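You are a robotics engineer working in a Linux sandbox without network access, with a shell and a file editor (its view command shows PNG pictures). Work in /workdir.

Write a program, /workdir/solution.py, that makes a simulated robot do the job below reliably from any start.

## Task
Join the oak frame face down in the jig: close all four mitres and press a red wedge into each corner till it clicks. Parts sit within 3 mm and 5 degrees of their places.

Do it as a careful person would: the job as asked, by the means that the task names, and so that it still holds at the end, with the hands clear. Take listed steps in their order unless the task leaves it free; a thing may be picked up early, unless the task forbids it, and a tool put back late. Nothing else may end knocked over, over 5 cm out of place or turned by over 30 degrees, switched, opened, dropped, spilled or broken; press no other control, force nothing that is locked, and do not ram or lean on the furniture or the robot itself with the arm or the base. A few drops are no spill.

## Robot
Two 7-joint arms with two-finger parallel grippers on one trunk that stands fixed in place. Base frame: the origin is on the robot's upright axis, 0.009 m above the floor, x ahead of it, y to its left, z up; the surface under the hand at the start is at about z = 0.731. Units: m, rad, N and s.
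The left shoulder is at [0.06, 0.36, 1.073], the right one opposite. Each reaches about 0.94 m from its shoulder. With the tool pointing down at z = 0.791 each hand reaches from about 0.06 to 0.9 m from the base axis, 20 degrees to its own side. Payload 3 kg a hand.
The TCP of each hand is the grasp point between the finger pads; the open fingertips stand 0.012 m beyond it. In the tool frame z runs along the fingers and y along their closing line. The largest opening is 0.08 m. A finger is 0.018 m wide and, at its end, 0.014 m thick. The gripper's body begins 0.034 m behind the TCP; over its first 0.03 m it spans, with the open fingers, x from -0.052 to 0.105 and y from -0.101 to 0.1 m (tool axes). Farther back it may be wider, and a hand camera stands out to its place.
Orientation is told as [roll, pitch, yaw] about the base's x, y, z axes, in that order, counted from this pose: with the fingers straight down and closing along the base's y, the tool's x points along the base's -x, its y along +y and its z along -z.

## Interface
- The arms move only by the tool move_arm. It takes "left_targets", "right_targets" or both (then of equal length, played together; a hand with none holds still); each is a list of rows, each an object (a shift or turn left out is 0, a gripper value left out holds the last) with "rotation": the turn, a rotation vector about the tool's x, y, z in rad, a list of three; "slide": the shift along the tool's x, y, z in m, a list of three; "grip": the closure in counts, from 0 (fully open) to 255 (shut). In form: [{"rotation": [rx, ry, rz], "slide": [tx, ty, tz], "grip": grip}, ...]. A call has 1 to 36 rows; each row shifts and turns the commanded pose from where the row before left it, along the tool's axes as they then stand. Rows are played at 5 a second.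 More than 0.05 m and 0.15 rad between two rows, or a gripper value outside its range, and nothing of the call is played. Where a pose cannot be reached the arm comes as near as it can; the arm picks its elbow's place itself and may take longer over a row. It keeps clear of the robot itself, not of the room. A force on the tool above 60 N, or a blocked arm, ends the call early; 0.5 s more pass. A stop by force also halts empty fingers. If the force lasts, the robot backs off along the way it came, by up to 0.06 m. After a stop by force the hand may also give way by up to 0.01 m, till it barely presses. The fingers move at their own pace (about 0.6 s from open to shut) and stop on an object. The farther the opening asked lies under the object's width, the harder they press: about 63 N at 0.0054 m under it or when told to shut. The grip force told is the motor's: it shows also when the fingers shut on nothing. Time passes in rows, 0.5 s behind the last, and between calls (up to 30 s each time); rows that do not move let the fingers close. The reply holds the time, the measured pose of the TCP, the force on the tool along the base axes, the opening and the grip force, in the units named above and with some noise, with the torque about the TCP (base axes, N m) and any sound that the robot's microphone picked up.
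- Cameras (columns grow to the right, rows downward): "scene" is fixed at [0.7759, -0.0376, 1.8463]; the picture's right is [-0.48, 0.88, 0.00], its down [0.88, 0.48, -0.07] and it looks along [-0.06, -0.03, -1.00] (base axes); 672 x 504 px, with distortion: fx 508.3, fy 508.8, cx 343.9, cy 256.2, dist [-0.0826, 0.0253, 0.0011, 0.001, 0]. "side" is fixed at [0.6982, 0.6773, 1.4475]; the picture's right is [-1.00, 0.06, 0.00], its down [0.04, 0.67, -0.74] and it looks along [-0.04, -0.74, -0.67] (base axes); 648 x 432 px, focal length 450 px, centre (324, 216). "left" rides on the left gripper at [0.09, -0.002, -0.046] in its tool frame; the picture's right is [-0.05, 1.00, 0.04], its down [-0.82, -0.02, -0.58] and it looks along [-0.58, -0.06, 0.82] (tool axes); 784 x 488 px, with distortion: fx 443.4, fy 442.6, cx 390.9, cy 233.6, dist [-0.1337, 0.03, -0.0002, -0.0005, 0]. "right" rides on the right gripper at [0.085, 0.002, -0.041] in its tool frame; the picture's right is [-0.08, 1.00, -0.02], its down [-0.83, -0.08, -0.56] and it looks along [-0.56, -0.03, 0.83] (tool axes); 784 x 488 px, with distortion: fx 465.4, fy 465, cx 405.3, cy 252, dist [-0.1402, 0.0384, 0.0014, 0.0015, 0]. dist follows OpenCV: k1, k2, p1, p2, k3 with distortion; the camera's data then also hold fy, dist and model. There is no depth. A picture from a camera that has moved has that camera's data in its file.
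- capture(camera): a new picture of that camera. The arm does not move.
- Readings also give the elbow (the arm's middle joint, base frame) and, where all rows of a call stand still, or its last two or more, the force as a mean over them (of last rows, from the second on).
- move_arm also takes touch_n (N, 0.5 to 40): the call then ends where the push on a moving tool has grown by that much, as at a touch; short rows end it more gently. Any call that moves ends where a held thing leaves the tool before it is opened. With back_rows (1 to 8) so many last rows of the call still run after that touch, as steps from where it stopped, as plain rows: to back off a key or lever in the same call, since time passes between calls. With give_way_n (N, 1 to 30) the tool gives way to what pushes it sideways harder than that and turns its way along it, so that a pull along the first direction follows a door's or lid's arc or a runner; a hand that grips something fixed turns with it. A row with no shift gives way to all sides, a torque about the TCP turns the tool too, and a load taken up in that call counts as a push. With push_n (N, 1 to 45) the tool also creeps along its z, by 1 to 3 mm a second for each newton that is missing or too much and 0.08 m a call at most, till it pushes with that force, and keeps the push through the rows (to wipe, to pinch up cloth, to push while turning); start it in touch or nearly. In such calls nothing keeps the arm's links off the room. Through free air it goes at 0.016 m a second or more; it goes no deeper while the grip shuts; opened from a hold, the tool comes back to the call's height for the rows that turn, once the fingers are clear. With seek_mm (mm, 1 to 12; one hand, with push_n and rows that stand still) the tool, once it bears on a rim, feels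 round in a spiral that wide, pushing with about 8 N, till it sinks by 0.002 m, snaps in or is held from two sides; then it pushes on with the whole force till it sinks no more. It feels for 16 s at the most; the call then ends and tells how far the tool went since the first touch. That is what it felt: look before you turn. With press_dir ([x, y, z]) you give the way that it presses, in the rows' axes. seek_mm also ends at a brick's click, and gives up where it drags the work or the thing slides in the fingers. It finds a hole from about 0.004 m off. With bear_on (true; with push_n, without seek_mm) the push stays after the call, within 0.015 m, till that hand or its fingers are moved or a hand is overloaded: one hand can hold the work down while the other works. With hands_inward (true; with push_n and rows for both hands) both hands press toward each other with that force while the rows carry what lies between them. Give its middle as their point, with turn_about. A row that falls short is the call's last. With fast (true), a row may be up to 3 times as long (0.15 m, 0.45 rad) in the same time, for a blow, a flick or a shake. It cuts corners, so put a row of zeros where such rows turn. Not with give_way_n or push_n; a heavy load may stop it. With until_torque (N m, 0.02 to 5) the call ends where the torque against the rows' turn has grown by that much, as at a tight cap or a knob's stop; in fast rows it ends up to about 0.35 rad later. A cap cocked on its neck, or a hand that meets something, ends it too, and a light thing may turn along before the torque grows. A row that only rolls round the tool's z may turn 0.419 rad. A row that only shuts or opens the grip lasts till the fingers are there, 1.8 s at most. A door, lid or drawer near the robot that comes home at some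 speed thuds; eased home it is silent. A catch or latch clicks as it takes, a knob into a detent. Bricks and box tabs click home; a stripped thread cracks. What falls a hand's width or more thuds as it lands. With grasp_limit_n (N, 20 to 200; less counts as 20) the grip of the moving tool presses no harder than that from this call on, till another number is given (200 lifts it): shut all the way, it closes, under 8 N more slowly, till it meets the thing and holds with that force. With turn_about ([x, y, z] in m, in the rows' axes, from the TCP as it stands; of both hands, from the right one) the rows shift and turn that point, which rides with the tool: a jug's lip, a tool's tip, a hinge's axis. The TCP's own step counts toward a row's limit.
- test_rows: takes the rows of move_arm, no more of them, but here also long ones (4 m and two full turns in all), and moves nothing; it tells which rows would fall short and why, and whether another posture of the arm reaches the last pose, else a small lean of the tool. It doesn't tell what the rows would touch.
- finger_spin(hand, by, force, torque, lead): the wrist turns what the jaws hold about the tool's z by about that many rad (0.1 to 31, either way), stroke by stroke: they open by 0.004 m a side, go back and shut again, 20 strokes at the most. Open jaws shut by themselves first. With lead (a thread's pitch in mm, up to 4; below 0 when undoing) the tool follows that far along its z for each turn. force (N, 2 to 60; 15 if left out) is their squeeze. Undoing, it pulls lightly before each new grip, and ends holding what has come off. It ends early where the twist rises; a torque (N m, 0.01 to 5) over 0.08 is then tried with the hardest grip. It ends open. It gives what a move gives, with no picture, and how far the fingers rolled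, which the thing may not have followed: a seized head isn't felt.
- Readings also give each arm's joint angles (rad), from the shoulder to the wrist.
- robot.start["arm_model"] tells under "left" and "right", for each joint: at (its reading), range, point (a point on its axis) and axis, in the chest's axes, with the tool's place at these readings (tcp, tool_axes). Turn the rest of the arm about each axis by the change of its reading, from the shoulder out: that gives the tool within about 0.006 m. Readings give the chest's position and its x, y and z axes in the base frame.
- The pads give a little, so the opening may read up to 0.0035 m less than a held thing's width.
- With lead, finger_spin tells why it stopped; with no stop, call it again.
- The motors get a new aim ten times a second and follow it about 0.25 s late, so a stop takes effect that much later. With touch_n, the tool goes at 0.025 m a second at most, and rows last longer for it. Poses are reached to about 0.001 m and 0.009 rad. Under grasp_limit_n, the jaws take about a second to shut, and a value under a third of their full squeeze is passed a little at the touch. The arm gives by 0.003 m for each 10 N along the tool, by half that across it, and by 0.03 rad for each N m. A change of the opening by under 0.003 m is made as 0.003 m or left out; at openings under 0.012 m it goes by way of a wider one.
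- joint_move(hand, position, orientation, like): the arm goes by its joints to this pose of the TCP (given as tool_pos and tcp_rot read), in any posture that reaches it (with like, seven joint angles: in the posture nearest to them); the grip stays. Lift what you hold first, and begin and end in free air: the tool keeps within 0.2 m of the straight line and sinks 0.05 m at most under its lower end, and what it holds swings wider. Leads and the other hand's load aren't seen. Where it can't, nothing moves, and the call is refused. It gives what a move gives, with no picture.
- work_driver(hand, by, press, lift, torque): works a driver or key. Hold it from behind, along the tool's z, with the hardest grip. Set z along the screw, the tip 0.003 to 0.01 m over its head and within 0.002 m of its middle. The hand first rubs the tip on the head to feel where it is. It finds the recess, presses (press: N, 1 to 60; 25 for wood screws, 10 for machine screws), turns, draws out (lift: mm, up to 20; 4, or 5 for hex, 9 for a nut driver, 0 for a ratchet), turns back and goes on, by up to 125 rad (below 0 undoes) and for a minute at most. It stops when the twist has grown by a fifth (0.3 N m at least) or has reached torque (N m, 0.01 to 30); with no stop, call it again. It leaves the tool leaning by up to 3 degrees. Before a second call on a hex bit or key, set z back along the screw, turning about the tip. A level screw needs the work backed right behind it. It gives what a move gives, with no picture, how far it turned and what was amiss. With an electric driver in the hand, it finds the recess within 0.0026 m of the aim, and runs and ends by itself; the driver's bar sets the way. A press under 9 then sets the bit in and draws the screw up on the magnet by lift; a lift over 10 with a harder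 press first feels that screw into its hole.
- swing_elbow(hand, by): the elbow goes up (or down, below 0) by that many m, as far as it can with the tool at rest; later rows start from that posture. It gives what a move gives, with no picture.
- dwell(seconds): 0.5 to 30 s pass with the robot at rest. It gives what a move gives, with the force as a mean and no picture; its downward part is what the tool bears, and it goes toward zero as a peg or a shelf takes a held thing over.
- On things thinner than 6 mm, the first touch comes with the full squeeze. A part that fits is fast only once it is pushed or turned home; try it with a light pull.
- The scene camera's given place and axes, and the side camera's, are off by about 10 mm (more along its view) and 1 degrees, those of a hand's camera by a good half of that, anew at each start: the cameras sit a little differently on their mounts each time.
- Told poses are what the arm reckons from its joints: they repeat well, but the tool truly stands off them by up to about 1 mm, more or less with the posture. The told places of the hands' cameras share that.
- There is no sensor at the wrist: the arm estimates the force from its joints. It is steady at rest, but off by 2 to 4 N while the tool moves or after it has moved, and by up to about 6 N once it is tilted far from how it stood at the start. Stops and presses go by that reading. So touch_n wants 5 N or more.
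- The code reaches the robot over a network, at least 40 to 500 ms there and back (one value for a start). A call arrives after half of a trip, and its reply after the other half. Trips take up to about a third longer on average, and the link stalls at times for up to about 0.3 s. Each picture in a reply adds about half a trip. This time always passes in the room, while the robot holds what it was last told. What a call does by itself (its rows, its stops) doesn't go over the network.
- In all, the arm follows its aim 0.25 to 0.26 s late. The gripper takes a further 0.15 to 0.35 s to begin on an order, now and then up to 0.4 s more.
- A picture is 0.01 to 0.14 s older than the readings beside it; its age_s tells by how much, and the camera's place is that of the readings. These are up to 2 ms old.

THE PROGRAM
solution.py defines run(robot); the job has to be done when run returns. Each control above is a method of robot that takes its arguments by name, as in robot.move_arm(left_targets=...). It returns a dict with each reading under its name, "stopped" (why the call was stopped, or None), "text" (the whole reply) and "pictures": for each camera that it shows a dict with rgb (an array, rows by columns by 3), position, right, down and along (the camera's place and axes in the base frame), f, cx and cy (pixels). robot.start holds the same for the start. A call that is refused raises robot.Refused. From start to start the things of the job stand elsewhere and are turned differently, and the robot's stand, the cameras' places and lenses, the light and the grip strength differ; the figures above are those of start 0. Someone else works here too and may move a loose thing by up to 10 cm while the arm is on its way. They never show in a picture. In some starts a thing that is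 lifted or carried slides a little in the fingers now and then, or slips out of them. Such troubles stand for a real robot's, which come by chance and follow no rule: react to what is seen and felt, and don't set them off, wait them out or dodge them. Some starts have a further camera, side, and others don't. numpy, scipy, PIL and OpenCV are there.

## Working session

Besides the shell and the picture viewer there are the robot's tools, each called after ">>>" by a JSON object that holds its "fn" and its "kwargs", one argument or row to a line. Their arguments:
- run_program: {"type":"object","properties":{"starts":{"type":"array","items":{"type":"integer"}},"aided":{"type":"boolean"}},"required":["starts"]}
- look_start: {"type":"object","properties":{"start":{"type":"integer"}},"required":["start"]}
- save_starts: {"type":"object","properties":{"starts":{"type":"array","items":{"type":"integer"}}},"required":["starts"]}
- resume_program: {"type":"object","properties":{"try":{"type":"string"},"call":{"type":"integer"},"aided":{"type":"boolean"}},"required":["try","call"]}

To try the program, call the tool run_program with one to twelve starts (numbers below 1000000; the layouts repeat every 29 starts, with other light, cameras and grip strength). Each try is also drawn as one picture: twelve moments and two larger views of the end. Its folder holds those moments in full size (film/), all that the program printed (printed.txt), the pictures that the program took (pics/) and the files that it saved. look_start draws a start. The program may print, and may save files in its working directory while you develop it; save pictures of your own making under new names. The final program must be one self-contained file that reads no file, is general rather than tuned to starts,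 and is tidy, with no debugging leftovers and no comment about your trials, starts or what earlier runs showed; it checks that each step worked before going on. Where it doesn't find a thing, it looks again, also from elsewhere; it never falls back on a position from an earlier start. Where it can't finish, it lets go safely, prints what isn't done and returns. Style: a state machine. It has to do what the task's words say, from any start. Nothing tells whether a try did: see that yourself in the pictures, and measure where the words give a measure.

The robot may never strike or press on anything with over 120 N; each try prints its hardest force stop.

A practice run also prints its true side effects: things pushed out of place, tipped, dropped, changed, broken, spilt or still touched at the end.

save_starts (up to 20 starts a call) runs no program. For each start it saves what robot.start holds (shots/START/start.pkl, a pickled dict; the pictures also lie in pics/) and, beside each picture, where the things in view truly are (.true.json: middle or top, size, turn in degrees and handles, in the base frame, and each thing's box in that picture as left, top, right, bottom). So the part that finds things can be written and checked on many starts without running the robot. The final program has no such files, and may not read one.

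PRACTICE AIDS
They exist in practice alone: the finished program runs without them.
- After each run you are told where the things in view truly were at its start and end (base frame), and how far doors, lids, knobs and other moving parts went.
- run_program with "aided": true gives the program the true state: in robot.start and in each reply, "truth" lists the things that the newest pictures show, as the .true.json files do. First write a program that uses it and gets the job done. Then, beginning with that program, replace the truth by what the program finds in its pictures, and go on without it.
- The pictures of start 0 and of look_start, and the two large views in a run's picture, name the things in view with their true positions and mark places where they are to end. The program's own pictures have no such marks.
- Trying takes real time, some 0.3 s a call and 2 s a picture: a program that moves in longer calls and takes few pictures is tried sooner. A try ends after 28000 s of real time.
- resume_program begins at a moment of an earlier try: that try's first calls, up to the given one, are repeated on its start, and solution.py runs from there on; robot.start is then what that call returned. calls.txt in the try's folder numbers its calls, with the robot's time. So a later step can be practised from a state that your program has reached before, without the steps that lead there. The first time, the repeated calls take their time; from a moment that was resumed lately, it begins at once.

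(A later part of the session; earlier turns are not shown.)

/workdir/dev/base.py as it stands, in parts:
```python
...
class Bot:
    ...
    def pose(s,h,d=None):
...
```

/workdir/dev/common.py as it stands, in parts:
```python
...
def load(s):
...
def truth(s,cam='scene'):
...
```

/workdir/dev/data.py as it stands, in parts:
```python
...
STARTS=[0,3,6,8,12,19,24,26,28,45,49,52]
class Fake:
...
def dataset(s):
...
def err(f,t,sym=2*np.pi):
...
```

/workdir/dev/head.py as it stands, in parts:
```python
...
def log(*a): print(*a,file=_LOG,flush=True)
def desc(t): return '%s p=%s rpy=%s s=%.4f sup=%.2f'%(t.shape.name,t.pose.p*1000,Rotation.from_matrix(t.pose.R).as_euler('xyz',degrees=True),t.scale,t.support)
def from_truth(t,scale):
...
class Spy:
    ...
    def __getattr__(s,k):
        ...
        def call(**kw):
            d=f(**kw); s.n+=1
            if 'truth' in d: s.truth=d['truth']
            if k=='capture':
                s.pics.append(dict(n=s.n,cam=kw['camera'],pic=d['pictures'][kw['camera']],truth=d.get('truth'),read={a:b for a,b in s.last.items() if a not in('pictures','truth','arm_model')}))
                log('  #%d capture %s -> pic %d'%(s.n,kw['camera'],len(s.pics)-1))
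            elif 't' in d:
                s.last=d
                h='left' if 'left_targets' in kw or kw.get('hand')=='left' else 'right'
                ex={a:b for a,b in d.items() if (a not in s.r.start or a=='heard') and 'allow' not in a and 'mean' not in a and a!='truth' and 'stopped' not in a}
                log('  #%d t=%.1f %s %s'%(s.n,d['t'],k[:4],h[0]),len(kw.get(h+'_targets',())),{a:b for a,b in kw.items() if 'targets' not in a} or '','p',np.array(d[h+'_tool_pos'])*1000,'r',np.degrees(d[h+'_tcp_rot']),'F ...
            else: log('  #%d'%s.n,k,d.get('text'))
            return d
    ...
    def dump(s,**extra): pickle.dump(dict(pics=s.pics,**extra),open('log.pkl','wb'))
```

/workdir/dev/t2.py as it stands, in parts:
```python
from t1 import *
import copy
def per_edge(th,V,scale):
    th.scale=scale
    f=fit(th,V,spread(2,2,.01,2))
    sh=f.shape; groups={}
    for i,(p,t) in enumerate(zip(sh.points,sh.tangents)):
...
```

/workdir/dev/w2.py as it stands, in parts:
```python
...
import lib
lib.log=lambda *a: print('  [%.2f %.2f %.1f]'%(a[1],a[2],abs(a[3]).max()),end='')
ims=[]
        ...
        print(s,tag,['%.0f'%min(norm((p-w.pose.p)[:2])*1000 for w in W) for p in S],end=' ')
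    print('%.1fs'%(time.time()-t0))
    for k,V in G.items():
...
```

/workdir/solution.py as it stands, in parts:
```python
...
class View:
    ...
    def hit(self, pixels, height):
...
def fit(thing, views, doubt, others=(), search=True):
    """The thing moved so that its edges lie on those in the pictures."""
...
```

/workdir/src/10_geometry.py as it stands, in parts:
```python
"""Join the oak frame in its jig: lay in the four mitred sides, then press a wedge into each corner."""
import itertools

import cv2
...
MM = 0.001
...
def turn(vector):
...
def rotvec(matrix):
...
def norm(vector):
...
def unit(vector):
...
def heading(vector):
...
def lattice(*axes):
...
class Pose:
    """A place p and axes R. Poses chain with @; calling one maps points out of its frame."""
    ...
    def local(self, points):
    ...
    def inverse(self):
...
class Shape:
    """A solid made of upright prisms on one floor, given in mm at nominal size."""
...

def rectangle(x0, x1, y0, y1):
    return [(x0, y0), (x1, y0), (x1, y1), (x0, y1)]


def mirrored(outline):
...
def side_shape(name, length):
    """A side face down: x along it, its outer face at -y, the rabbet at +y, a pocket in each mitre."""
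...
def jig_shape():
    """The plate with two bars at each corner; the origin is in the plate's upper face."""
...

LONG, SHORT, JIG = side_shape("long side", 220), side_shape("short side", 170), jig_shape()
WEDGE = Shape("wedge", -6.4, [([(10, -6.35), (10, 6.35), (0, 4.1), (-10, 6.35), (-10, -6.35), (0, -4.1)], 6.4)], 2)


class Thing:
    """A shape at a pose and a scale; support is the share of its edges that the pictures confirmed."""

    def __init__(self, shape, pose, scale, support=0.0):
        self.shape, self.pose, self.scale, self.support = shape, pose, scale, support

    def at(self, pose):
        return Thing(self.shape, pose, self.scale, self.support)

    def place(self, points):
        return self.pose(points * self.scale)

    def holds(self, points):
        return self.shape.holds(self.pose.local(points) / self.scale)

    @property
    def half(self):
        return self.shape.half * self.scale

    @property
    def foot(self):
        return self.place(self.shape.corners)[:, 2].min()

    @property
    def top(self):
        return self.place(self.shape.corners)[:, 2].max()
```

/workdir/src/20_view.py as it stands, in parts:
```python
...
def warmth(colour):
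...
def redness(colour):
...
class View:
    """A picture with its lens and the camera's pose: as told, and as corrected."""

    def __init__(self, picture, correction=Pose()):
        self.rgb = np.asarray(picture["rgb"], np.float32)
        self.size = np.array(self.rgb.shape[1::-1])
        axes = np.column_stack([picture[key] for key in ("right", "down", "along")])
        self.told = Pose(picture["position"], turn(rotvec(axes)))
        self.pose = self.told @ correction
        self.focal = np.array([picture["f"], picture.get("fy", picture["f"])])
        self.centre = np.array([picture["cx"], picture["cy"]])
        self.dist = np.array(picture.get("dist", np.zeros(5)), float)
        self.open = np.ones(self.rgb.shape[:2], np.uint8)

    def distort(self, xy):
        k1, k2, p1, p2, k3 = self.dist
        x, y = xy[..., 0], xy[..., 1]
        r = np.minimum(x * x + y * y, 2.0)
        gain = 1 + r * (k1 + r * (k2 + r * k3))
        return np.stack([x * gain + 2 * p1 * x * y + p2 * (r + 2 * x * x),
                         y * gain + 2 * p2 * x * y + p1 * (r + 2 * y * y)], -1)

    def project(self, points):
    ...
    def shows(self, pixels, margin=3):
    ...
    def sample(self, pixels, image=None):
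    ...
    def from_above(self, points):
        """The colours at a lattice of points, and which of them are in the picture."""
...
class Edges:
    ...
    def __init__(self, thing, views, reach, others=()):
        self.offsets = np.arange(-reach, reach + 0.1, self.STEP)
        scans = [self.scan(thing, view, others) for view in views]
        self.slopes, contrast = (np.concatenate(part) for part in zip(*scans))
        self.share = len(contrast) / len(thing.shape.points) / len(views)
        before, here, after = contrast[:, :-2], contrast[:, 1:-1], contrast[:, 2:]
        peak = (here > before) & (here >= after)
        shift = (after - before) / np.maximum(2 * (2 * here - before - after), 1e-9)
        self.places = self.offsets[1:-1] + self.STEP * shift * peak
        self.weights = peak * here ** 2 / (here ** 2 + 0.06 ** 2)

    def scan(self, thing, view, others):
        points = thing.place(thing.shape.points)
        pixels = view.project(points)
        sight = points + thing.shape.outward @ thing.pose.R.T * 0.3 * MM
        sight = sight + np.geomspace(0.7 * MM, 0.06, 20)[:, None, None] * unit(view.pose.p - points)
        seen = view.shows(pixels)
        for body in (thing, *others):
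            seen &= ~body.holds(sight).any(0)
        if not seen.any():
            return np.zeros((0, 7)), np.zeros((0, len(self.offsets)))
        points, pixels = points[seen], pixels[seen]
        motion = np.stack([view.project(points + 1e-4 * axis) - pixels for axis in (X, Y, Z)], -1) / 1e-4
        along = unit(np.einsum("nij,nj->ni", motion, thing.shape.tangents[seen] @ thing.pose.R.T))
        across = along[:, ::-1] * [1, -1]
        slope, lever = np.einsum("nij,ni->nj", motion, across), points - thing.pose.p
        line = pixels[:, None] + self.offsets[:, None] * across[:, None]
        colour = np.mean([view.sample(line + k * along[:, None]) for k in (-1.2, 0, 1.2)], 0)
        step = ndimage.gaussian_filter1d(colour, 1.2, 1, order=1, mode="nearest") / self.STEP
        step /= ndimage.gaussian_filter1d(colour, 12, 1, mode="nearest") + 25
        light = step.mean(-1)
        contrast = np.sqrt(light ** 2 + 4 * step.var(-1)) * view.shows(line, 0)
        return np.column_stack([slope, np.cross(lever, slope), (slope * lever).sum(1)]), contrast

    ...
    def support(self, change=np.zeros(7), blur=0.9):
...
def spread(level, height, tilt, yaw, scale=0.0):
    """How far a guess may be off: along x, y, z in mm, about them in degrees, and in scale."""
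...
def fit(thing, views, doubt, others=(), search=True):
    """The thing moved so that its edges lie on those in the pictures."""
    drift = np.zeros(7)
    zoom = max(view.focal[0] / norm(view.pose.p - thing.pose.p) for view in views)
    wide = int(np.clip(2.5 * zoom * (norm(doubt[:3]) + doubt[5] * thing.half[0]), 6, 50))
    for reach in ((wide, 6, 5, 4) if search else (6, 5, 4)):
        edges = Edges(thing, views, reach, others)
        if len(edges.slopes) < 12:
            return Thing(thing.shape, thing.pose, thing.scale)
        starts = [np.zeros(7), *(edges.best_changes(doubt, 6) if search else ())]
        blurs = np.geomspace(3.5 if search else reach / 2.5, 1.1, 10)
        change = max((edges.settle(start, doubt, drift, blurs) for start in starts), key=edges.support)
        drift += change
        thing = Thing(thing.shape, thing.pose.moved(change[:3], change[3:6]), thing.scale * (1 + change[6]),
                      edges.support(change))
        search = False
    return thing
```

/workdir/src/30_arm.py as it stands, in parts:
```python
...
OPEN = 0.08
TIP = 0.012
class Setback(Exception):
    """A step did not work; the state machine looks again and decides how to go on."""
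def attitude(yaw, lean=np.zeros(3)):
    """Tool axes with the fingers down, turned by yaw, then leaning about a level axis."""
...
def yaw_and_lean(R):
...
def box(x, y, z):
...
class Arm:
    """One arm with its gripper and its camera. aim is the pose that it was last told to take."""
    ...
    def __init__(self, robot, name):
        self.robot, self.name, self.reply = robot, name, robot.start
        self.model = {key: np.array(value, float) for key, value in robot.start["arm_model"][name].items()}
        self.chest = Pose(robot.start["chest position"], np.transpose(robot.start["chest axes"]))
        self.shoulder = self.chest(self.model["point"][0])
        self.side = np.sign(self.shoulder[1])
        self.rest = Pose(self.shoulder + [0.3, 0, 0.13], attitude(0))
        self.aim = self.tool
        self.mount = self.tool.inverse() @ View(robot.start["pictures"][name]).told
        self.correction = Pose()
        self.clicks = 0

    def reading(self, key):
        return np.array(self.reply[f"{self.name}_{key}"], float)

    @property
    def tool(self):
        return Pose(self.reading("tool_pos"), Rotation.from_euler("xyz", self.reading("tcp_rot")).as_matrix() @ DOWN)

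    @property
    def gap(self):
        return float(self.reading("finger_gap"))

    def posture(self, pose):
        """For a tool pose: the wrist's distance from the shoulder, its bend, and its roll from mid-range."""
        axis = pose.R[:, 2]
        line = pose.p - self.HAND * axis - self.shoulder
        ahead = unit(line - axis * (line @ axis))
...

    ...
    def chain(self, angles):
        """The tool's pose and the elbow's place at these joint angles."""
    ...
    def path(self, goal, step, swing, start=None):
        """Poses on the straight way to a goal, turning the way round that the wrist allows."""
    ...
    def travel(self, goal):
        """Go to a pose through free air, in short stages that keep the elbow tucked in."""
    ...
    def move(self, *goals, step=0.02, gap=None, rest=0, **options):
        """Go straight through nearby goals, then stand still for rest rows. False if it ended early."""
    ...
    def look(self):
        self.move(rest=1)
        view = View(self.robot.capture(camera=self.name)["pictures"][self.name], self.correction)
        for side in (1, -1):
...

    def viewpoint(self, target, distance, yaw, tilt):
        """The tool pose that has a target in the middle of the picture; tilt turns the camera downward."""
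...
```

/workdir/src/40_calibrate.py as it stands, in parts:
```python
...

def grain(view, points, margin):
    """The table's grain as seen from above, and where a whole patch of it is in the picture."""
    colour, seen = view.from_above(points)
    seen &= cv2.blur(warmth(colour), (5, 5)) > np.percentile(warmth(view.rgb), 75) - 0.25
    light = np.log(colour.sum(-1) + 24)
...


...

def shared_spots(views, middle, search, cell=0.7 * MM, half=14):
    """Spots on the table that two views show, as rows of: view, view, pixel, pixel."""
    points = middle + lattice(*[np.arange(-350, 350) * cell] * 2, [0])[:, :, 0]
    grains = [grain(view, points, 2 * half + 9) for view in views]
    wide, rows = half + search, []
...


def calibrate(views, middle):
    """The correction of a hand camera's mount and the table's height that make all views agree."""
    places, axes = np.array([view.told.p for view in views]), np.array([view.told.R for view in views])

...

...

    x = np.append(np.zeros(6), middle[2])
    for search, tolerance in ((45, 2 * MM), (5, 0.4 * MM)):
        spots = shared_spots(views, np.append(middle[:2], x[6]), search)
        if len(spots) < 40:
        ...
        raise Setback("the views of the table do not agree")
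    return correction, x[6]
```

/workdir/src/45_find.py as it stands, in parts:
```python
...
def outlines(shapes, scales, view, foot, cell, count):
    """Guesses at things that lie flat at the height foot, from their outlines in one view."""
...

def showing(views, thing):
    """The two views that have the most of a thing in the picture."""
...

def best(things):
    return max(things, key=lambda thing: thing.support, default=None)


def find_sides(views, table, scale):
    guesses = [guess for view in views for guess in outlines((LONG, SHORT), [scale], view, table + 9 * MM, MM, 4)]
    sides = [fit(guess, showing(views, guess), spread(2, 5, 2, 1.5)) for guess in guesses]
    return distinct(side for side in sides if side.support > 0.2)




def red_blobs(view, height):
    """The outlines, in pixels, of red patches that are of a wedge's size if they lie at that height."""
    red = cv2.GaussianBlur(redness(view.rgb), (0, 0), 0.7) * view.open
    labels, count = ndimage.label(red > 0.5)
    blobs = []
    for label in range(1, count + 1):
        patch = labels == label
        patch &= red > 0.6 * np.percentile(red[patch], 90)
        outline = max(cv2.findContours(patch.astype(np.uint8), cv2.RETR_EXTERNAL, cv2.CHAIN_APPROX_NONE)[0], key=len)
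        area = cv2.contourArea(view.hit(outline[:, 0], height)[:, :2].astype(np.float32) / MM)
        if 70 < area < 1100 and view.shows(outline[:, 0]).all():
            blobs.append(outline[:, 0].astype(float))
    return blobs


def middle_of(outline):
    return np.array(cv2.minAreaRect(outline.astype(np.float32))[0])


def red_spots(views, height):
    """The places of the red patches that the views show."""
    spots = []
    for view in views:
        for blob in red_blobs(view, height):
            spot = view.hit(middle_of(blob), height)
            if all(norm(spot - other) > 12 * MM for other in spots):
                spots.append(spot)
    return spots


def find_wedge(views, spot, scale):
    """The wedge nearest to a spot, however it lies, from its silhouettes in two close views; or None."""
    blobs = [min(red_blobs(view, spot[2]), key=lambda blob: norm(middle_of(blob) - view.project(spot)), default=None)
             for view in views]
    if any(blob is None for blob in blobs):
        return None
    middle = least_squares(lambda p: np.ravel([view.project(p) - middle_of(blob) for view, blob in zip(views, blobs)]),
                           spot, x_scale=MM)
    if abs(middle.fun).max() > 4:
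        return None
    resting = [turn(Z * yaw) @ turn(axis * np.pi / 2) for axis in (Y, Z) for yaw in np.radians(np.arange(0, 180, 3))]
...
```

View /workdir/view/p.png

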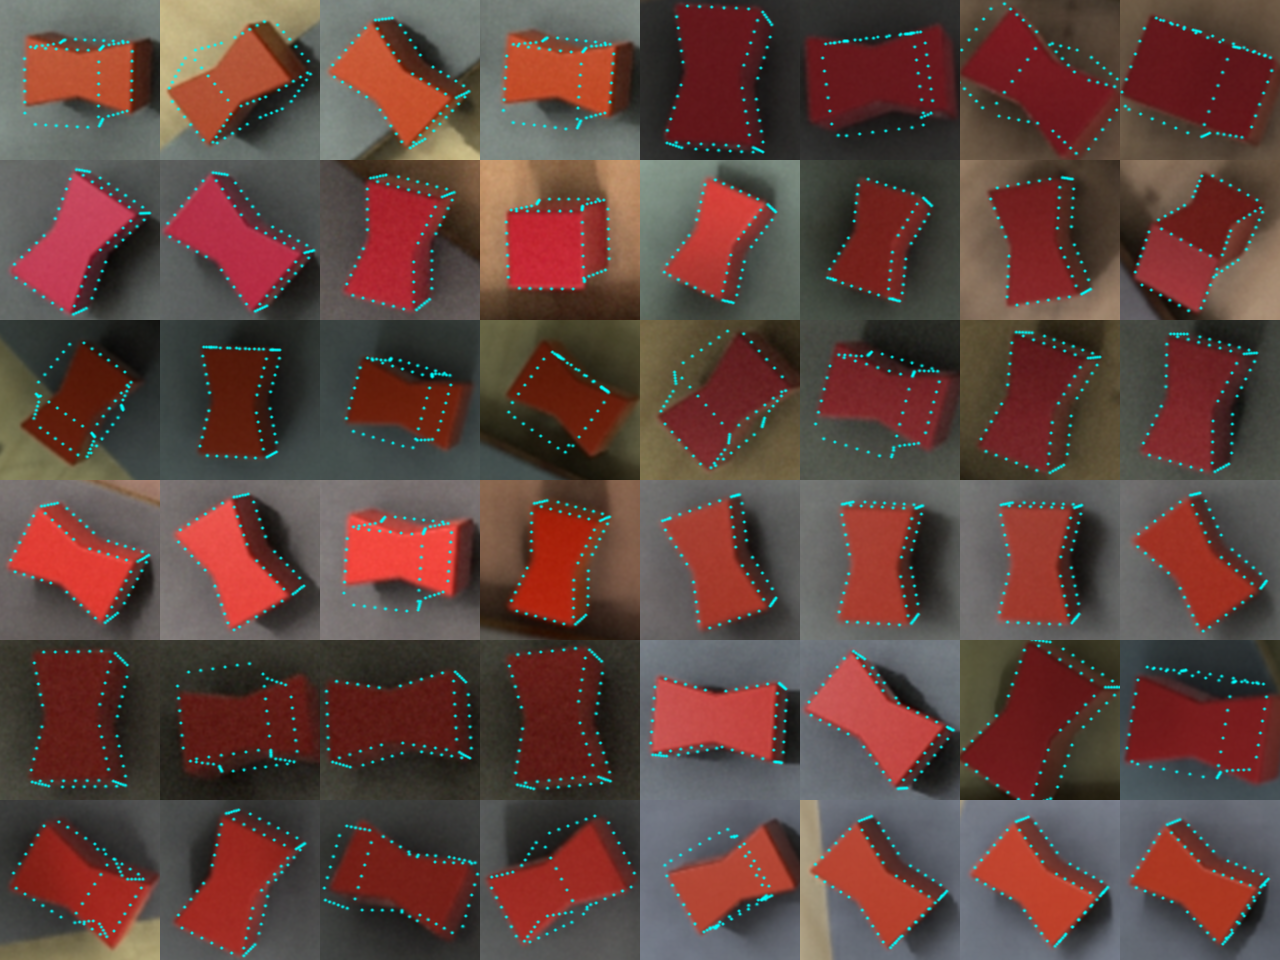

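```bash
cd /workdir && python - <<'E'
s=open('src/45_find.py').read()
i=s.index('def red_blobs')
s=s[:i]+'''def red_blobs(view, height):
    """The outlines, in pixels, of red patches that are of a wedge's size if they lie at that height."""
    red = cv2.GaussianBlur(redness(view.rgb), (0, 0), 0.7) * view.open
    span = np.ones((int(0.035 * view.focal[0] / max(view.pose.p[2] - height, 0.05)),) * 2)
    rise = cv2.morphologyEx(red, cv2.MORPH_TOPHAT, span)
    labels, count = ndimage.label((red > 0.5) & (rise > 0.3))
    blobs = []
    for label in np.flatnonzero(np.bincount(labels.ravel()) > 8)[1:]:
        peak = np.percentile(red[labels == label], 90)
        patch = (labels == label) & (red > 0.6 * peak)
        outline = max(cv2.findContours(patch.astype(np.uint8), cv2.RETR_EXTERNAL, cv2.CHAIN_APPROX_NONE)[0], key=len)
        area = cv2.contourArea(view.hit(outline[:, 0], height)[:, :2].astype(np.float32) / MM)
        if peak > 0.65 and 70 < area < 1100 and view.shows(outline[:, 0]).all():
            blobs.append(outline[:, 0].astype(float))
            PK.append((peak, np.percentile(rise[labels == label], 90)))  # DEV
    return blobs


def middle_of(outline):
    return np.array(cv2.minAreaRect(outline.astype(np.float32))[0])


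def red_spots(views, height):
    """The places of the red patches that the views show."""
    spots = []
    for view in views:
        for blob in red_blobs(view, height):
            spot = view.hit(middle_of(blob), height)
            if all(norm(spot - other) > 12 * MM for other in spots):
                spots.append(spot)
    return spots


def find_wedge(views, spot, scale):
    """The wedge nearest to a spot, however it lies, from its silhouettes in two close views; or None."""
    blobs = [min(red_blobs(view, spot[2]), key=lambda blob: norm(middle_of(blob) - view.project(spot)), default=None)
             for view in views]
    if any(blob is None for blob in blobs):
        return None
    middle = least_squares(lambda p: np.ravel([view.project(p) - middle_of(blob) for view, blob in zip(views, blobs)]),
                           spot, x_scale=MM).x
    ways = turn(np.outer(np.arange(12) * np.pi / 12, Z))[:, 0, :2].T

    def fits(trials, count, tilt):
        corners = middle + scale * WEDGE.corners @ trials.transpose(0, 2, 1)
        misfit = sum(norm(np.ptp(view.project(corners) @ ways, axis=1) - np.ptp(blob @ ways, axis=0))
                     for view, blob in zip(views, blobs))
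        return [fit(Thing(WEDGE, Pose(middle, R @ turn(X * roll)), scale), views, spread(0.5, 1.5, tilt, 3))
                for R in trials[np.argsort(misfit)[:count]] for roll in (0, np.pi / 2)]

    yaws = turn(np.outer(np.radians(np.arange(0, 180, 6)), Z))
    flat = best(fits(yaws, 2, 0.01) + fits(yaws @ turn(Y * np.pi / 2), 2, 0.01))
    tilted = best(fits(Rotation.random(4000, random_state=0).as_matrix(), 12, 6))
    log("wedge", flat.support, tilted.support)  # DEV
    leaning = abs(tilted.pose.R[2]).max() < np.cos(0.15) and tilted.support > flat.support + 0.05
    return tilted if leaning else flat
'''
open('src/45_find.py','w').write(s)
E
cd dev && sed -i "s/print('  \[%.2f %.2f %.1f\]'%(a\[1\],a\[2\],abs(a\[3\]).max()),end='')/print('  [%.2f %.2f]'%(a[1],a[2]),end='')\nlib.PK=PK=[]/" w2.py && sed -i "s/    print('%.1fs'%(time.time()-t0))/    print(np.array(PK).min(0)); PK.clear()/" w2.py && python w2.py
```

```text
0 survey ['3', '1', '1', '1'] 0 scene ['20', '23', '22'] [0.67 0.61]
  [0.73 0.50][-0.   0.4  0.4 -0.2]    [0.74 0.40][-0.3  0.6  0.2 -0.5]    [0.76 0.76][-0.1  0.1 -0.3 -0.2]    [0.69 0.47][0.2 0.2 0.4 0.2]  0.6
3 survey ['2', '1', '4', '1'] 3 scene ['28', '30', '32', '35'] [0.75 0.73]
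  [0.65 0.65][ 0.1 -0.8 -0.3  0.2]    [0.70 0.38][ 0.4 -1.  -0.6 -0. ]    [0.71 0.30][ 0.2 -1.3 -1.7  0.2]    [0.67 0.43][  0.4  -0.8  -1.6 -45.3] [0. 1. 0.] 900.6
6 survey ['1', '1', '1', '1', '43', '45'] 6 scene ['8', '12', '12', '11'] [0.69 0.5 ]
  [0.71 0.73][-0.1 -0.2  0.1  0.1]    [0.74 0.74][-0.2 -0.1 -0.6  0.3]    [0.69 0.69][ 0.3  0.3 -1.9 -0.4]    [0.69 0.69][  0.5  -0.3  -1.5 -82.1] [1. 0. 0.] 900.6
8 survey ['1', '1', '3', '4'] 8 scene ['782', '21', '19', '13', '13'] [0.66 0.43]
  [0.72 0.36][ 0.5  0.  -0.2 -0.3]    [0.64 0.35][0.2 0.2 0.7 0.3]    [0.68 0.30][ 0.5 -0.5 -0.5 -0.1]    [0.32 0.66][-0.2 -0.3  0.3 17.1] [0.86 0.01 0.51] 590.6
12 survey ['3', '2', '1', '2'] 12 scene ['22', '21', '22', '19'] [0.75 0.84]
  [0.64 0.38][-0.1 -0.9 -1.2 -0.7]    [0.75 0.36][-0.6 -0.6 -1.2 -0.4]    [0.70 0.38][-0.4 -0.8 -1.7  0.2]    [0.62 0.35][-0.4 -0.6 -0.4  0.3]  0.6
19 survey ['2', '1', '0', '3'] 19 scene ['29', '29', '28', '28'] [0.74 0.65]
  [0.66 0.31][ 0.1 -0.4 -0.6 -0.2]    [0.67 0.36][ 0.3 -0.4 -0.1 -0.4]    [0.64 0.31][-0.5 -0.5 -0.9 -0.2]    [0.66 0.34][ 0.3 -0.4 -0.3  0.2]  0.6
24 survey ['0', '1', '0', '5'] 24 scene ['3', '3', '3', '601', '6'] [0.67 0.5 ]
  [0.78 0.78][-0.2  0.1 -0.8  0.2]    [0.74 0.75][-0.1 -0.1 -1.1  0.4]    [0.71 0.48][-0.1 -0.2 -0.9  0.2]    [0.65 0.34][-0.5  0.1 -0.4 -0.7]  0.5
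26 survey ['2', '1', '3', '2'] 26 scene ['22', '22', '20', '19'] [0.7  0.71]
  [0.63 0.66][ 0.1 -0.9  0.4  0.3]    [0.67 0.36][ 0.2 -0.7  0.9  0.3]    [0.68 0.73][ 0.1 -0.9  0.3  0.2]    [0.63 0.34][ 0.4 -1.2  0.6  0.8]  0.6
28 survey ['1', '1', '0', '1'] 28 scene ['26', '26', '27', '27'] [0.86 0.87]
  [0.62 0.63][-0.5 -0.1 -0.7  0.2]    [0.63 0.42][-0.6  0.3 -0.7  0.2]    [0.59 0.61][-0.2 -0.4 -1.6  0.7]    [0.66 0.66][ 0.1 -0.1 -1.1 -0.1]  0.6
45 survey ['1', '1', '1', '3'] 45 scene ['30', '32', '13', '14'] [0.76 0.86]
  [0.78 0.79][-0.4  0.1 -1.3 -0.1]    [0.76 0.38][ 0.2 -0.3 -1.3  0.9]    [0.62 0.29][-0.5  0.4 -0.2 -0.1]    [0.70 0.35][-0.3 -0.3 -1.   0.3]  0.6
49 survey ['2', '1', '1', '8'] 49 scene ['11', '9', '9', '9'] [0.95 1.01]
  [0.69 0.39][ 0.2 -0.4  0.1  0.6]    [0.71 0.35][ 0.3 -0.5  0.2 -0.4]    [0.69 0.70][ 0.5 -0.3  0.1 -0.4]    [0.74 0.34][ 0.4 -0.7 -0.2  0.8]  0.6
52 survey ['2', '1', '1', '1'] 52 scene ['889', '867', '9', '9', '10', '9'] [0.67 0.75]
  [0.70 0.36][ 0.5  0.1 -1.2 -0.2]    [0.77 0.78][ 0.2  0.5 -1.2  0.2]    [0.80 0.81][ 0.8  0.7 -1.3  0.1]    [0.80 0.80][ 0.5 -0.2 -1.1  0.5]  0.6
```

```bash
cd /workdir/dev && cat > w3.py <<'E'
from data import *
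for s in STARTS:
    G,T,z,sc=dataset(s)
    tr=pickle.load(open(f'/workdir/runs/011_start{s}/log.pkl','rb'))['pics'][0]['truth']
    B=[(Pose(t['centre'],turn(Z*np.radians(t['yaw']))),np.array(t['size'])/2) for t in tr if 'board' in t['name']]
    P=lattice(np.arange(-.25,.25,.004)+T[0].pose.p[0],np.arange(-.5,.5,.004)+T[0].pose.p[1],[z+.009])[:,:,0]
    def inb(pose,h,m): return (abs(pose.local(P))[...,:2]<h[:2]+m).all(-1)
    near=np.any([inb(t.pose,t.half,.012) for t in T],0)
    cls={'tab':~near&~np.any([inb(*b,.008) for b in B],0),'brd':~near&np.any([inb(*b,-.004) for b in B],0),'jig':inb(T[0].pose,T[0].half,-.03),'oak':np.any([inb(t.pose,t.half*[.6,.5,1],0) for t in T if t.shape in(LONG,SHORT)],0)}
    for cam in('left','right'):
        out={k:[] for k in cls}; med=[]
        for k,V in G.items():
            for v in V:
                if getattr(v,'cam','')!=cam: continue
                px=v.project(P); c=v.sample(px,cv2.blur(v.rgb,(5,5))); ok=v.shows(px); w=warmth(np.maximum(c,0))
                for n in cls: out[n]+=list(w[ok&cls[n]])
                if (ok&cls['tab']).sum()>500: med.append(np.median(w[ok&cls['tab']]))
        print(s,cam[0],*['%s %s'%(n,np.percentile(o,[3,50,97]).round(2)) for n,o in out.items() if o],'per view %.2f..%.2f'%(min(med),max(med)))
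E
python w3.py
```

```text
0 l tab [-0.04  0.37  0.46] jig [-0.25 -0.18 -0.11] oak [0.63 0.73 0.85] per view -0.03..0.41
0 r tab [-0.05  0.41  0.48] jig [-0.24 -0.16 -0.08] oak [0.67 0.79 0.96] per view 0.36..0.45
3 l tab [-0.22  0.12  0.2 ] jig [-0.4  -0.34 -0.28] oak [0.28 0.34 0.52] per view 0.11..0.15
3 r tab [-0.06  0.32  0.4 ] jig [-0.24 -0.17 -0.12] oak [0.48 0.55 0.66] per view 0.04..0.39
6 l tab [-0.03  0.4   0.5 ] brd [-0.02 -0.    0.67] jig [-0.23 -0.18 -0.1 ] oak [0.61 0.67 0.85] per view 0.38..0.44
6 r tab [0.08 0.54 0.62] brd [0.07 0.08 0.16] jig [-0.11 -0.04  0.03] oak [0.72 0.81 1.04] per view 0.09..0.58
8 l tab [-0.05  0.32  0.41] jig [-0.26 -0.2  -0.12] oak [0.46 0.55 0.78] per view 0.26..0.36
8 r tab [-0.03  0.32  0.4 ] jig [-0.21 -0.14 -0.07] oak [0.44 0.54 0.74] per view 0.05..0.37
12 l tab [0.09 0.44 0.54] jig [-0.14 -0.09 -0.02] oak [0.63 0.69 0.96] per view 0.42..0.48
12 r tab [-0.12  0.34  0.42] jig [-0.3  -0.24 -0.18] oak [0.53 0.62 0.91] per view -0.06..0.39
19 l tab [0.3  0.59 0.64] brd [0.12 0.13 0.69] jig [-0.08 -0.01  0.07] oak [0.68 0.75 0.98] per view 0.56..0.61
19 r tab [0.05 0.45 0.5 ] brd [0.04 0.05 0.59] jig [-0.11 -0.04  0.03] oak [0.55 0.61 0.73] per view 0.07..0.47
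24 l tab [0.05 0.36 0.42] brd [0.05 0.07 0.1 ] jig [-0.13 -0.08 -0.03] oak [0.65 0.73 0.92] per view 0.07..0.39
24 r tab [0.45 0.5  0.54] brd [0.09 0.11 0.14] jig [-0.08 -0.02  0.06] oak [0.88 0.95 1.08] per view 0.48..0.52
26 l tab [-0.01  0.5   0.59] jig [-0.2  -0.15 -0.09] oak [0.59 0.66 0.78] per view -0.00..0.56
26 r tab [0.08 0.54 0.59] jig [-0.09 -0.04  0.02] oak [0.65 0.71 0.79] per view 0.51..0.57
28 l tab [-0.01  0.33  0.42] jig [-0.2  -0.15 -0.08] oak [0.54 0.61 0.79] per view 0.21..0.38
28 r tab [0.1  0.45 0.53] jig [-0.07  0.    0.07] oak [0.66 0.75 0.91] per view 0.13..0.50
45 l tab [-0.11  0.39  0.49] brd [-0.11 -0.09  0.67] jig [-0.26 -0.21 -0.14] oak [0.57 0.66 0.9 ] per view -0.11..0.44
45 r tab [0.23 0.31 0.37] brd [-0.23 -0.21 -0.16] jig [-0.34 -0.29 -0.23] oak [0.49 0.55 0.65] per view 0.27..0.35
49 l tab [0.14 0.54 0.6 ] brd [0.14 0.16 0.19] jig [-0.07 -0.02  0.04] oak [0.86 0.92 1.11] per view 0.51..0.57
49 r tab [0.32 0.37 0.42] brd [-0.04 -0.03  0.  ] jig [-0.21 -0.13 -0.07] oak [0.7  0.78 0.92] per view 0.33..0.41
52 l tab [-0.15  0.28  0.38] brd [-0.13 -0.12 -0.07] jig [-0.37 -0.31 -0.23] oak [0.41 0.46 0.6 ] per view -0.13..0.33
52 r tab [0.28 0.33 0.39] brd [-0.1  -0.09 -0.05] jig [-0.29 -0.23 -0.17] oak [0.44 0.48 0.59] per view 0.30..0.36
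```

```bash
cd /workdir/dev && cat > q1.py <<'E'
from data import *
import os
SS=sorted(int(x) for x in os.listdir('../shots'))
vis=[];bt=[];md=[]
for s in SS:
    r=Fake(load(s))
    for h in('left','right'):
        a=Arm(r,h); v=View(r.start['pictures'][h])
        vis.append(v.project(a.tool(np.array([[.0064,0,.017],[.0064,0,.004],[-.0064,0,.004]])))[:,1]-v.size[1])
    tr=truth(s); j=[t for t in tr if 'jig' in t['name']]
    if j: bt+= [(j[0]['size'][0]/.26,t['size'][2]) for t in tr if 'board' in t['name']]
    W=np.array([t['centre'] for t in tr if 'wedge' in t['name']])
    if len(W)>1: md.append(min(norm(a-b) for a,b in itertools.combinations(W,2)))
print(np.percentile(vis,[0,10,25,50,75,90,100],axis=0).T)
bt=np.array(bt); print([(t,bt[bt[:,1]==t,0].min(),bt[bt[:,1]==t,0].max()) for t in set(bt[:,1])]); print(np.sort(md)[:8]*1000)
for s in STARTS:
    G,T,z,sc=dataset(s); print(s,end=' ')
    for k,V in G.items():
        if 'side' in k[0]:
            t=min(T,key=lambda w:norm(w.pose.p-k[1]))
            F=find_sides(V,z,sc); f=min(F,key=lambda f:norm(f.pose.p-t.pose.p))
            print(f.shape is t.shape,err(f,t).round(1),'%.2f'%f.support,'%.1f/%d'%(np.degrees(np.arccos(f.pose.R[2,2])),t.tilt),end=' ')
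    print()
E
python q1.py
```

```text
[[-154.56 -127.17 -113.43  -89.12  -66.68  -52.23  -19.16]
 [-105.1   -73.12  -57.78  -35.06   -7.89    9.11   44.45]
 [ -75.06  -43.09  -26.41   -2.56   24.86   45.42   78.82]]
[(np.float64(0.008), np.float64(0.9307692307692307), np.float64(1.073076923076923)), (np.float64(0.01), np.float64(0.9384615384615385), np.float64(1.073076923076923)), (np.float64(0.009), np.float64(0.9384615384615385), np.float64(1.080769230769231))]
[34.66 34.66 34.66 36.06 43.93 46.32 46.69 47.54]
0 True [-0.3 -0.1 -0.4 -0. ] 0.75 0.7/0 True [-0.4  0.2  0.4  0.5] 0.80 0.2/0 True [ 0.3  0.1  0.8 -0. ] 0.77 0.3/0 True [0.1 0.5 0.6 0.3] 0.78 1.4/0 
3 True [ 0.3 -0.1  0.6  0.5] 0.80 0.4/0 True [ 0.6 -0.   0.7 -0.4] 0.73 0.9/0 True [ 0.4 -0.4  0.4  0. ] 0.64 0.7/0 True [-0.1 -1.5  0.6 -0.4] 0.72 0.4/0 
6 True [ 0.2  0.3 -0.4 -0.4] 0.79 0.2/0 True [ 0.1 -0.4 -0.4 -0.2] 0.80 1.5/0 True [ 0.1  0.3 -1.1 -0.5] 0.66 0.6/0 True [ 0.8  0.4 -0.9 -0.5] 0.63 0.4/0 
8 True [-0.1  0.1  0.7 -0.2] 0.75 0.5/0 True [ 0.2  0.8  0.5 -0.4] 0.66 0.4/0 True [ 0.6  0.7  0.7 -0.2] 0.71 1.2/0 True [ 0.5  0.2  0.  -0.2] 0.77 0.5/0 
12 True [-0.5 -0.5  0.6 -0.1] 0.75 0.7/0 True [-0.5 -0.2  0.  -0.5] 0.73 1.8/0 True [-1.3 -0.3 -0.7  0.1] 0.81 0.9/0 True [-0.6 -0.3 -0.2 -0.6] 0.76 0.2/0 
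19 True [ 0.1 -0.2  0.1  0.1] 0.81 0.6/0 True [-0.2 -0.2  0.1 -0.2] 0.80 0.6/0 True [-0.1 -0.5 -0.   0.1] 0.70 0.2/0 True [ 0.2  0.1  0.  -0.1] 0.71 0.4/0 
24 True [-0.3  0.6 -0.6 -0.3] 0.68 5.0/6 True [-0.5  0.1 -0.3  0.3] 0.78 0.8/0 True [-0.6  0.5 -0.4 -0.2] 0.78 0.7/0 True [ 0.2 -0.   1.   0.1] 0.66 1.9/0 
26 True [ 0.2 -0.5  0.8  0.3] 0.68 0.2/0 True [ 0.5 -0.4  0.1  0.1] 0.77 0.1/0 True [ 0.4 -0.5  1.   0.5] 0.66 0.5/0 True [ 0.6  0.1 -0.1 -0.1] 0.75 0.5/0 
28 True [1.  0.7 0.2 0.2] 0.70 8.1/9 True [ 0.4  0.8  0.1 -0.4] 0.76 0.4/0 True [ 0.1  0.9  0.8 -0.3] 0.63 0.6/0 True [-0.2  0.3  0.7  0.3] 0.75 0.1/0 
45 True [-1.  -0.1 -0.5 -0.3] 0.83 0.3/0 True [-0.2  0.3 -0.7  0.5] 0.71 2.2/0 True [ 0.3 -0.   0.1 -0. ] 0.72 0.5/0 True [-0.3 -0.1 -0.3 -0. ] 0.73 1.0/0 
49 True [ 0.1 -0.2  0.8 -0.3] 0.75 0.3/0 True [0.4 0.1 1.  0.5] 0.79 1.0/0 True [ 0.7 -0.3  0.1  0.4] 0.77 0.9/0 True [ 0.6 -0.8  0.1  0.5] 0.72 0.3/0 
52 True [ 0.1  0.7 -0.2  0.1] 0.66 1.3/0 True [ 0.9  0.5  0.2 -0.1] 0.70 1.4/0 True [ 0.8  1.   0.1 -0.3] 0.76 1.4/0 True [ 0.6 -0.3 -0.2 -0.1] 0.80 0.3/0 
```

```bash
cd /workdir && ls src && tail -n 62 src/45_find.py | head -20; grep -n "DEV" src/*.py; python - <<'E'
import pickle
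d=pickle.load(open('/workdir/shots/0/start.pkl','rb'))
print([k for k in d]); print({k:v for k,v in d['pictures']['left'].items() if k!='rgb'})
E
```

```text
10_geometry.py
20_view.py
30_arm.py
40_calibrate.py
45_find.py
    sides = [fit(guess, showing(views, guess), spread(2, 5, 2, 1.5)) for guess in guesses]
    return distinct(side for side in sides if side.support > 0.2)




def red_blobs(view, height):
    """The outlines, in pixels, of red patches that are of a wedge's size if they lie at that height."""
    red = cv2.GaussianBlur(redness(view.rgb), (0, 0), 0.7) * view.open
    span = np.ones((int(0.035 * view.focal[0] / max(view.pose.p[2] - height, 0.05)),) * 2)
    rise = cv2.morphologyEx(red, cv2.MORPH_TOPHAT, span)
    labels, count = ndimage.label((red > 0.5) & (rise > 0.3))
    blobs = []
    for label in np.flatnonzero(np.bincount(labels.ravel()) > 8)[1:]:
        peak = np.percentile(red[labels == label], 90)
        patch = (labels == label) & (red > 0.6 * peak)
        outline = max(cv2.findContours(patch.astype(np.uint8), cv2.RETR_EXTERNAL, cv2.CHAIN_APPROX_NONE)[0], key=len)
        area = cv2.contourArea(view.hit(outline[:, 0], height)[:, :2].astype(np.float32) / MM)
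        if peak > 0.65 and 70 < area < 1100 and view.shows(outline[:, 0]).all():
            blobs.append(outline[:, 0].astype(float))
src/40_calibrate.py:67:    log("calib", len(spots), x * 1000, np.median(abs(misfit(x, *pairs))) * 1000)  # DEV
src/45_find.py:91:            PK.append((peak, np.percentile(rise[labels == label], 90)))  # DEV
src/45_find.py:130:    log("wedge", flat.support, tilted.support)  # DEV
['stopped', 'text', 't', 'left_tool_pos', 'left_tcp_rot', 'left_contact_force', 'left_ft_torque', 'left_finger_gap', 'left_finger_force', 'left_joint angles', 'left_elbow', 'right_tool_pos', 'right_tcp_rot', 'right_contact_force', 'right_ft_torque', 'right_finger_gap', 'right_finger_force', 'right_joint angles', 'right_elbow', 'chest position', 'chest axes', 'pictures', 'arm_model']
{'position': array([0.4138, 0.214 , 1.0612]), 'right': array([ 0.0483,  0.998 , -0.0397]), 'down': array([ 0.8163, -0.0165,  0.5774]), 'along': array([ 0.5756, -0.0603, -0.8156]), 'f': 443.4, 'cx': 390.9, 'cy': 233.6, 'fy': 442.6, 'dist': array([-0.1337,  0.03  , -0.0002, -0.0005,  0.    ]), 'model': 'radial', 'age_s': 0.02}
```

```bash
cd /workdir && python - <<'E'
import re
def sub(f,a,b,n=1):
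    s=open(f).read(); assert s.count(a)>=1,(f,a); open(f,'w').write(s.replace(a,b,n))
f='src/10_geometry.py'
sub(f,'import itertools\n','import copy\nimport itertools\nfrom dataclasses import dataclass\nfrom functools import lru_cache\n')
sub(f,'''    """A shape at a pose and a scale; support is the share of its edges that the pictures confirmed."""

    def __init__(self, shape, pose, scale, support=0.0):
        self.shape, self.pose, self.scale, self.support = shape, pose, scale, support

    def at(self, pose):
        return Thing(self.shape, pose, self.scale, self.support)
''','''    """A shape at a pose and a scale; support is the share of its edges that the views confirmed."""

    def __init__(self, shape, pose, scale, support=0.0, views=()):
        self.shape, self.pose, self.scale, self.support, self.views = shape, pose, scale, support, views

    def at(self, pose):
        return Thing(self.shape, pose, self.scale, self.support, self.views)
''')
sub(f,'''    @property
    def foot(self):
        return self.place(self.shape.corners)[:, 2].min()

    @property
    def top(self):
        return self.place(self.shape.corners)[:, 2].max()
''','''    @property
    def corners(self):
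        return self.place(self.shape.corners)

    @property
    def edges(self):
        return self.place(self.shape.points)

    @property
    def foot(self):
        return self.corners[:, 2].min()
''')
sub(f,'''LONG, SHORT, JIG = side_shape("long side", 220), side_shape("short side", 170), jig_shape()
WEDGE = Shape("wedge", -6.4, [([(10, -6.35), (10, 6.35), (0, 4.1), (-10, 6.35), (-10, -6.35), (0, -4.1)], 6.4)], 2)
''','''def bow_tie(length, end, waist):
    return mirrored([(length, -end), (0, -waist)])[:2] + [(-length, -end), (-length, end), (0, waist), (length, end)]


LONG, SHORT, JIG = side_shape("long side", 220), side_shape("short side", 170), jig_shape()
WEDGE = Shape("wedge", -6.4, [(bow_tie(10, 6.35, 4.1), 6.4)], 2)
POCKET = Rim("pocket", -2, [(bow_tie(10.2, 6.7, 4.25), 0)], 1.5)
''')
sub(f,'''    return mirrored([(length, -end), (0, -waist)])[:2] + [(-length, -end), (-length, end), (0, waist), (length, end)]''','''    return [(length, -end), (length, end), (0, waist), (-length, end), (-length, -end), (0, -waist)]''')
sub(f,'''def rectangle(''','''class Rim(Shape):
    """The mouth of a hole: of its edges only the upper ones are looked for."""

    def sample_edges(self, spacing):
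        edges = super().sample_edges(spacing)
        return [part[edges[0][:, 2] == 0] for part in edges]


def rectangle(''')
f='src/20_view.py'
sub(f,'''    def __init__(self, picture, correction=Pose()):
        self.rgb = np''','''    def __init__(self, picture, arm=None):
        self.arm = arm
        self.rgb = np''')
sub(f,'self.pose = self.told @ correction','self.pose = self.told @ arm.correction if arm else self.told')
sub(f,'''    def distort(self, xy):''','''    def within(self, frame):
        """The same view, told in the axes of a frame."""
        view = copy.copy(self)
        view.pose = frame.inverse() @ self.pose
        return view

    def distort(self, xy):''')
sub(f,'''        self.share = len(contrast) / len(thing.shape.points) / len(views)
''','')
sub(f,'points = thing.place(thing.shape.points)','points = thing.edges')
sub(f,'''                      edges.support(change))''','''                      edges.support(change), views)''')
f='src/30_arm.py'
sub(f,'["pictures"][self.name], self.correction)','["pictures"][self.name], self)')
sub(f,'''        self.correction = Pose()
''','''        self.correction, self.wood = Pose(), None
''')
f='src/40_calibrate.py'
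sub(f,'def grain(view, points, margin):','def grain(view, points, margin, wood):')
sub(f,'> np.percentile(warmth(view.rgb), 75) - 0.25','> wood')
sub(f,'def shared_spots(views, middle, search, ','def shared_spots(views, middle, wood, search, ')
sub(f,'2 * half + 9)','2 * half + 9, wood)')
sub(f,'x[6]), search)','x[6]), wood, search)')
sub(f,'''    x = np.append(np.zeros(6), middle[2])
''','''    wood = np.percentile([warmth(view.rgb[::4, ::4]) for view in views], 70) - 0.21
    x = np.append(np.zeros(6), middle[2])
''')
sub(f,'return correction, x[6]','return correction, wood, x[6]')
sub(f,'''    """The correction of a hand camera's mount and the table's height that make all views agree."""''','''    """From views of the table: the correction of the camera's mount, the least warmth of wood, the table's height."""''')
sub(f,'log("calib", len(spots), x * 1000,','log("calib", len(spots), wood, x * 1000,')
f='src/45_find.py'
s=open(f).read(); i=s.index('def showing('); j=s.index('def middle_of')
s=s[:i]+'''def best(things):
    return max(things, key=lambda thing: thing.support, default=None)


def overlap(first, second):
    return any(a.holds(b.place(b.shape.points * 0.7)).mean() > 0.1 for a, b in ((first, second), (second, first)))


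def find_jig(views, table, cell):
    """The jig standing on a table of that height, or None."""
    jig = best(outlines((JIG,), (0.94, 0.97, 1, 1.035, 1.07), views[0], table, cell, 3))
    log("jig guess", jig and desc(jig))  # DEV
    if jig is None or jig.support < 0.5:
        return None
    for _ in range(3):
        jig = fit(jig, views, spread(3, 0.01, 0.01, 1.5, 0.02))
        jig = jig.at(jig.pose.moved(Z * (table - jig.foot)))
    return jig


def is_oak(side):
    """Whether the pictures confirm a side by its edges and by the colour of its upper face."""
    face = side.place(lattice(np.linspace(-0.6, 0.6, 15), (-0.7, -0.2, 0.3), [1])[:, :, 0] * side.shape.half)
    votes = [(warmth(colour) > view.arm.wood)[seen] for view in side.views for colour, seen in [view.from_above(face)]]
    return side.support > 0.35 and sum(map(np.sum, votes)) > 0.8 * sum(map(len, votes))


def fit_side(guess, views, others=()):
    """A side fitted to the views; one that is all but level is taken to lie flat."""
    side = fit(guess, views, spread(2, 5, 2.5, 1.5), others)
    if side.pose.R[2, 2] < np.cos(0.05) or abs(side.pose.R[2, 0]) > 0.02:
        return side
    level = Pose(side.pose.p, turn(Z * heading(side.pose.R[:, 0])))
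    return fit(side.at(level), views, spread(1, 2, 0.01, 0.5), others, search=False)


def find_sides(views, foot, scale):
    """The sides that lie at about that height, best confirmed first."""
    sides = []
    fits = [fit_side(guess, views) for guess in outlines((LONG, SHORT), [scale], views[0], foot, MM, 4)]
    for side in sorted(filter(is_oak, fits), key=lambda side: -side.support):
        if not any(overlap(side, other) for other in sides):
            sides.append(side)
    return sides


def red_blobs(view, height):
    """The outlines, in pixels, of red patches of a wedge's size at that height; the reddest first."""
    red = cv2.GaussianBlur(redness(view.rgb), (0, 0), 0.7) * view.open
    span = np.ones((int(0.035 * view.focal[0] / max(view.pose.p[2] - height, 0.05)),) * 2)
    labels, _ = ndimage.label((red > 0.42) & (cv2.morphologyEx(red, cv2.MORPH_TOPHAT, span) > 0.3))
    blobs = {}
    for label in np.flatnonzero(np.bincount(labels.ravel()) > 8)[1:]:
        peak = np.percentile(red[labels == label], 90)
        patch = (labels == label) & (red > 0.6 * peak)
        outline = max(cv2.findContours(patch.astype(np.uint8), cv2.RETR_EXTERNAL, cv2.CHAIN_APPROX_NONE)[0], key=len)
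        area = cv2.contourArea(view.hit(outline[:, 0], height)[:, :2].astype(np.float32) / MM)
        if peak > 0.55 and 70 < area < 1100 and view.shows(outline[:, 0]).all():
            blobs[peak] = outline[:, 0].astype(float)
    return [blobs[peak] for peak in sorted(blobs, reverse=True)]


'''+s[j:]
i=s.index('def red_spots('); j=s.index('def find_wedge')
s=s[:i]+s[j:]
s=s.replace('''    return tilted if leaning else flat
''','''    wedge = tilted if leaning else flat
    return wedge if wedge.support > 0.42 else None


''')
open(f,'w').write(s)
E
cat > src/50_plan.py <<'E'
# ---------------------------------------------------------------- planning

BOARD = 10 * MM
SIDE_HEIGHT = 22 * MM
RABBET_WALL = np.array([0, -3.5, 11]) * MM
WEDGE_TWINS = [Pose(R=turn(axis * np.pi)) for axis in (0 * X, X, Y, Z)]


@lru_cache
def hand_points(gap, margin):
    """Points on the gripper's skin in tool axes, the fingers grown sideways by a margin."""
    wide, deep = np.linspace(-1, 1, 9), np.linspace(0, 1, 8)
    finger = np.vstack([box(wide * (9 * MM + margin), gap / 2 + deep * (14.5 * MM + margin), (TIP, 4 * MM, -4 * MM)),
                        box(wide * (11 * MM + margin), gap / 2 + deep * (25 * MM + margin), [-12 * MM])])
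    body = box((-0.026, 0, 0.026), np.linspace(-0.104, 0.104, 21), [-0.032])
    fittings = [box([x], wide * 0.05, [z]) for x, z in ((-0.055, -0.042), (0.06, -0.04), (0.09, -0.04), (0.108, -0.054))]
    return np.vstack([finger, finger * [1, -1, 1], body, *fittings])


def side_grips(side):
    """Ways to hold a side by its rabbet wall, as cost, tool pose in its frame and width. Best with an end in sight."""
    for yaw, lean, shift, depth in itertools.product((0, np.pi), (0, 0.14, -0.14, 0.28, -0.28, 0.43, -0.43),
                                                     np.array([0, 15, -15, 30, -30, 48, -48]) * MM, (12, 8)):
        R = attitude(yaw) @ turn(Y * lean)
        tip = (RABBET_WALL - Z * depth * MM + attitude(yaw)[:, 0] * shift) * side.scale + Z * 9 * MM * abs(np.sin(lean))
        cost = 5 * abs(lean) + abs(side.shape.half[0] - 0.075 - shift) / 0.05 + (12 - depth) / 3
        yield cost, Pose(tip - TIP * R[:, 2], R), 29 * MM * side.scale


def wedge_grips(wedge):
    """Ways to hold a wedge by two upright faces, as cost, tool pose in its frame and width. Best by its ends."""
    down = -wedge.pose.R[2]
    for closing in (X, -X, Y, -Y):
        if abs(closing @ down) > 0.3:
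            continue
        along = unit(down - closing * (closing @ down))
        for lean, short, shift in itertools.product(np.radians([0, 10, -10, 20, -20, 28, -28, 38, 46]),
                                                    (-1.3, 0, 1.5, 3.2), (0, 4, -4)):
            R = np.column_stack([np.cross(closing, along), closing, along]) @ turn(Y * lean)
            cost = 5 * abs(lean) + (short + 1.3) ** 2 / 6 + abs(shift) / 5 + abs(closing[1])
            yield cost, Pose(R @ [shift * MM, 0, -short * MM - TIP], R), 2 * abs(closing) @ wedge.half


def landings(part, pose, tilts=()):
    """Where to let go of a part so that it comes to lie at a pose, as cost and pose. Tilted, it settles by itself."""
    ways = []
    for tilt in (0 * X, *tilts):
        edge = part.half * (np.cross(unit(tilt), Z) - Z)
        tipped = pose @ Pose(edge, turn(tilt)) @ Pose(-edge)
        ways += [(8 * np.sqrt(norm(tilt)), tipped @ twin) for twin in (WEDGE_TWINS if part.shape is WEDGE else [Pose()])]
    return ways


class Ground:
    """The table's height and a map of where it is bare; anywhere else a board may lie on it."""

    CELL = 1.5 * MM

    def __init__(self, height):
        self.height = height
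        self.points = lattice(np.arange(0.2, 1.15, self.CELL), np.arange(-0.75, 0.75, self.CELL), [height + BOARD])[:, :, 0]
        self.votes = np.zeros(self.points.shape[:2])

    def add(self, view):
        colour, seen = view.from_above(self.points)
        wooden = np.sign(cv2.medianBlur(warmth(colour), 5) - view.arm.wood)
        self.votes += seen * wooden / norm(self.points - view.pose.p) ** 4

    def holds(self, points):
        cells = np.round((points[:, :2] - self.points[0, 0, :2]) / self.CELL).astype(int)
        covered = self.votes[tuple(np.clip(cells, 0, np.array(self.votes.shape) - 1).T)] <= 0
        return points[:, 2] < self.height + np.where(covered, BOARD, MM)


@dataclass(eq=False)
class Place:
    """Where a part belongs in the jig, the part that is there, and whether that one is home."""
    shape: Shape
    middle: tuple
    yaw: float
    part: Thing = None
    home: bool = False

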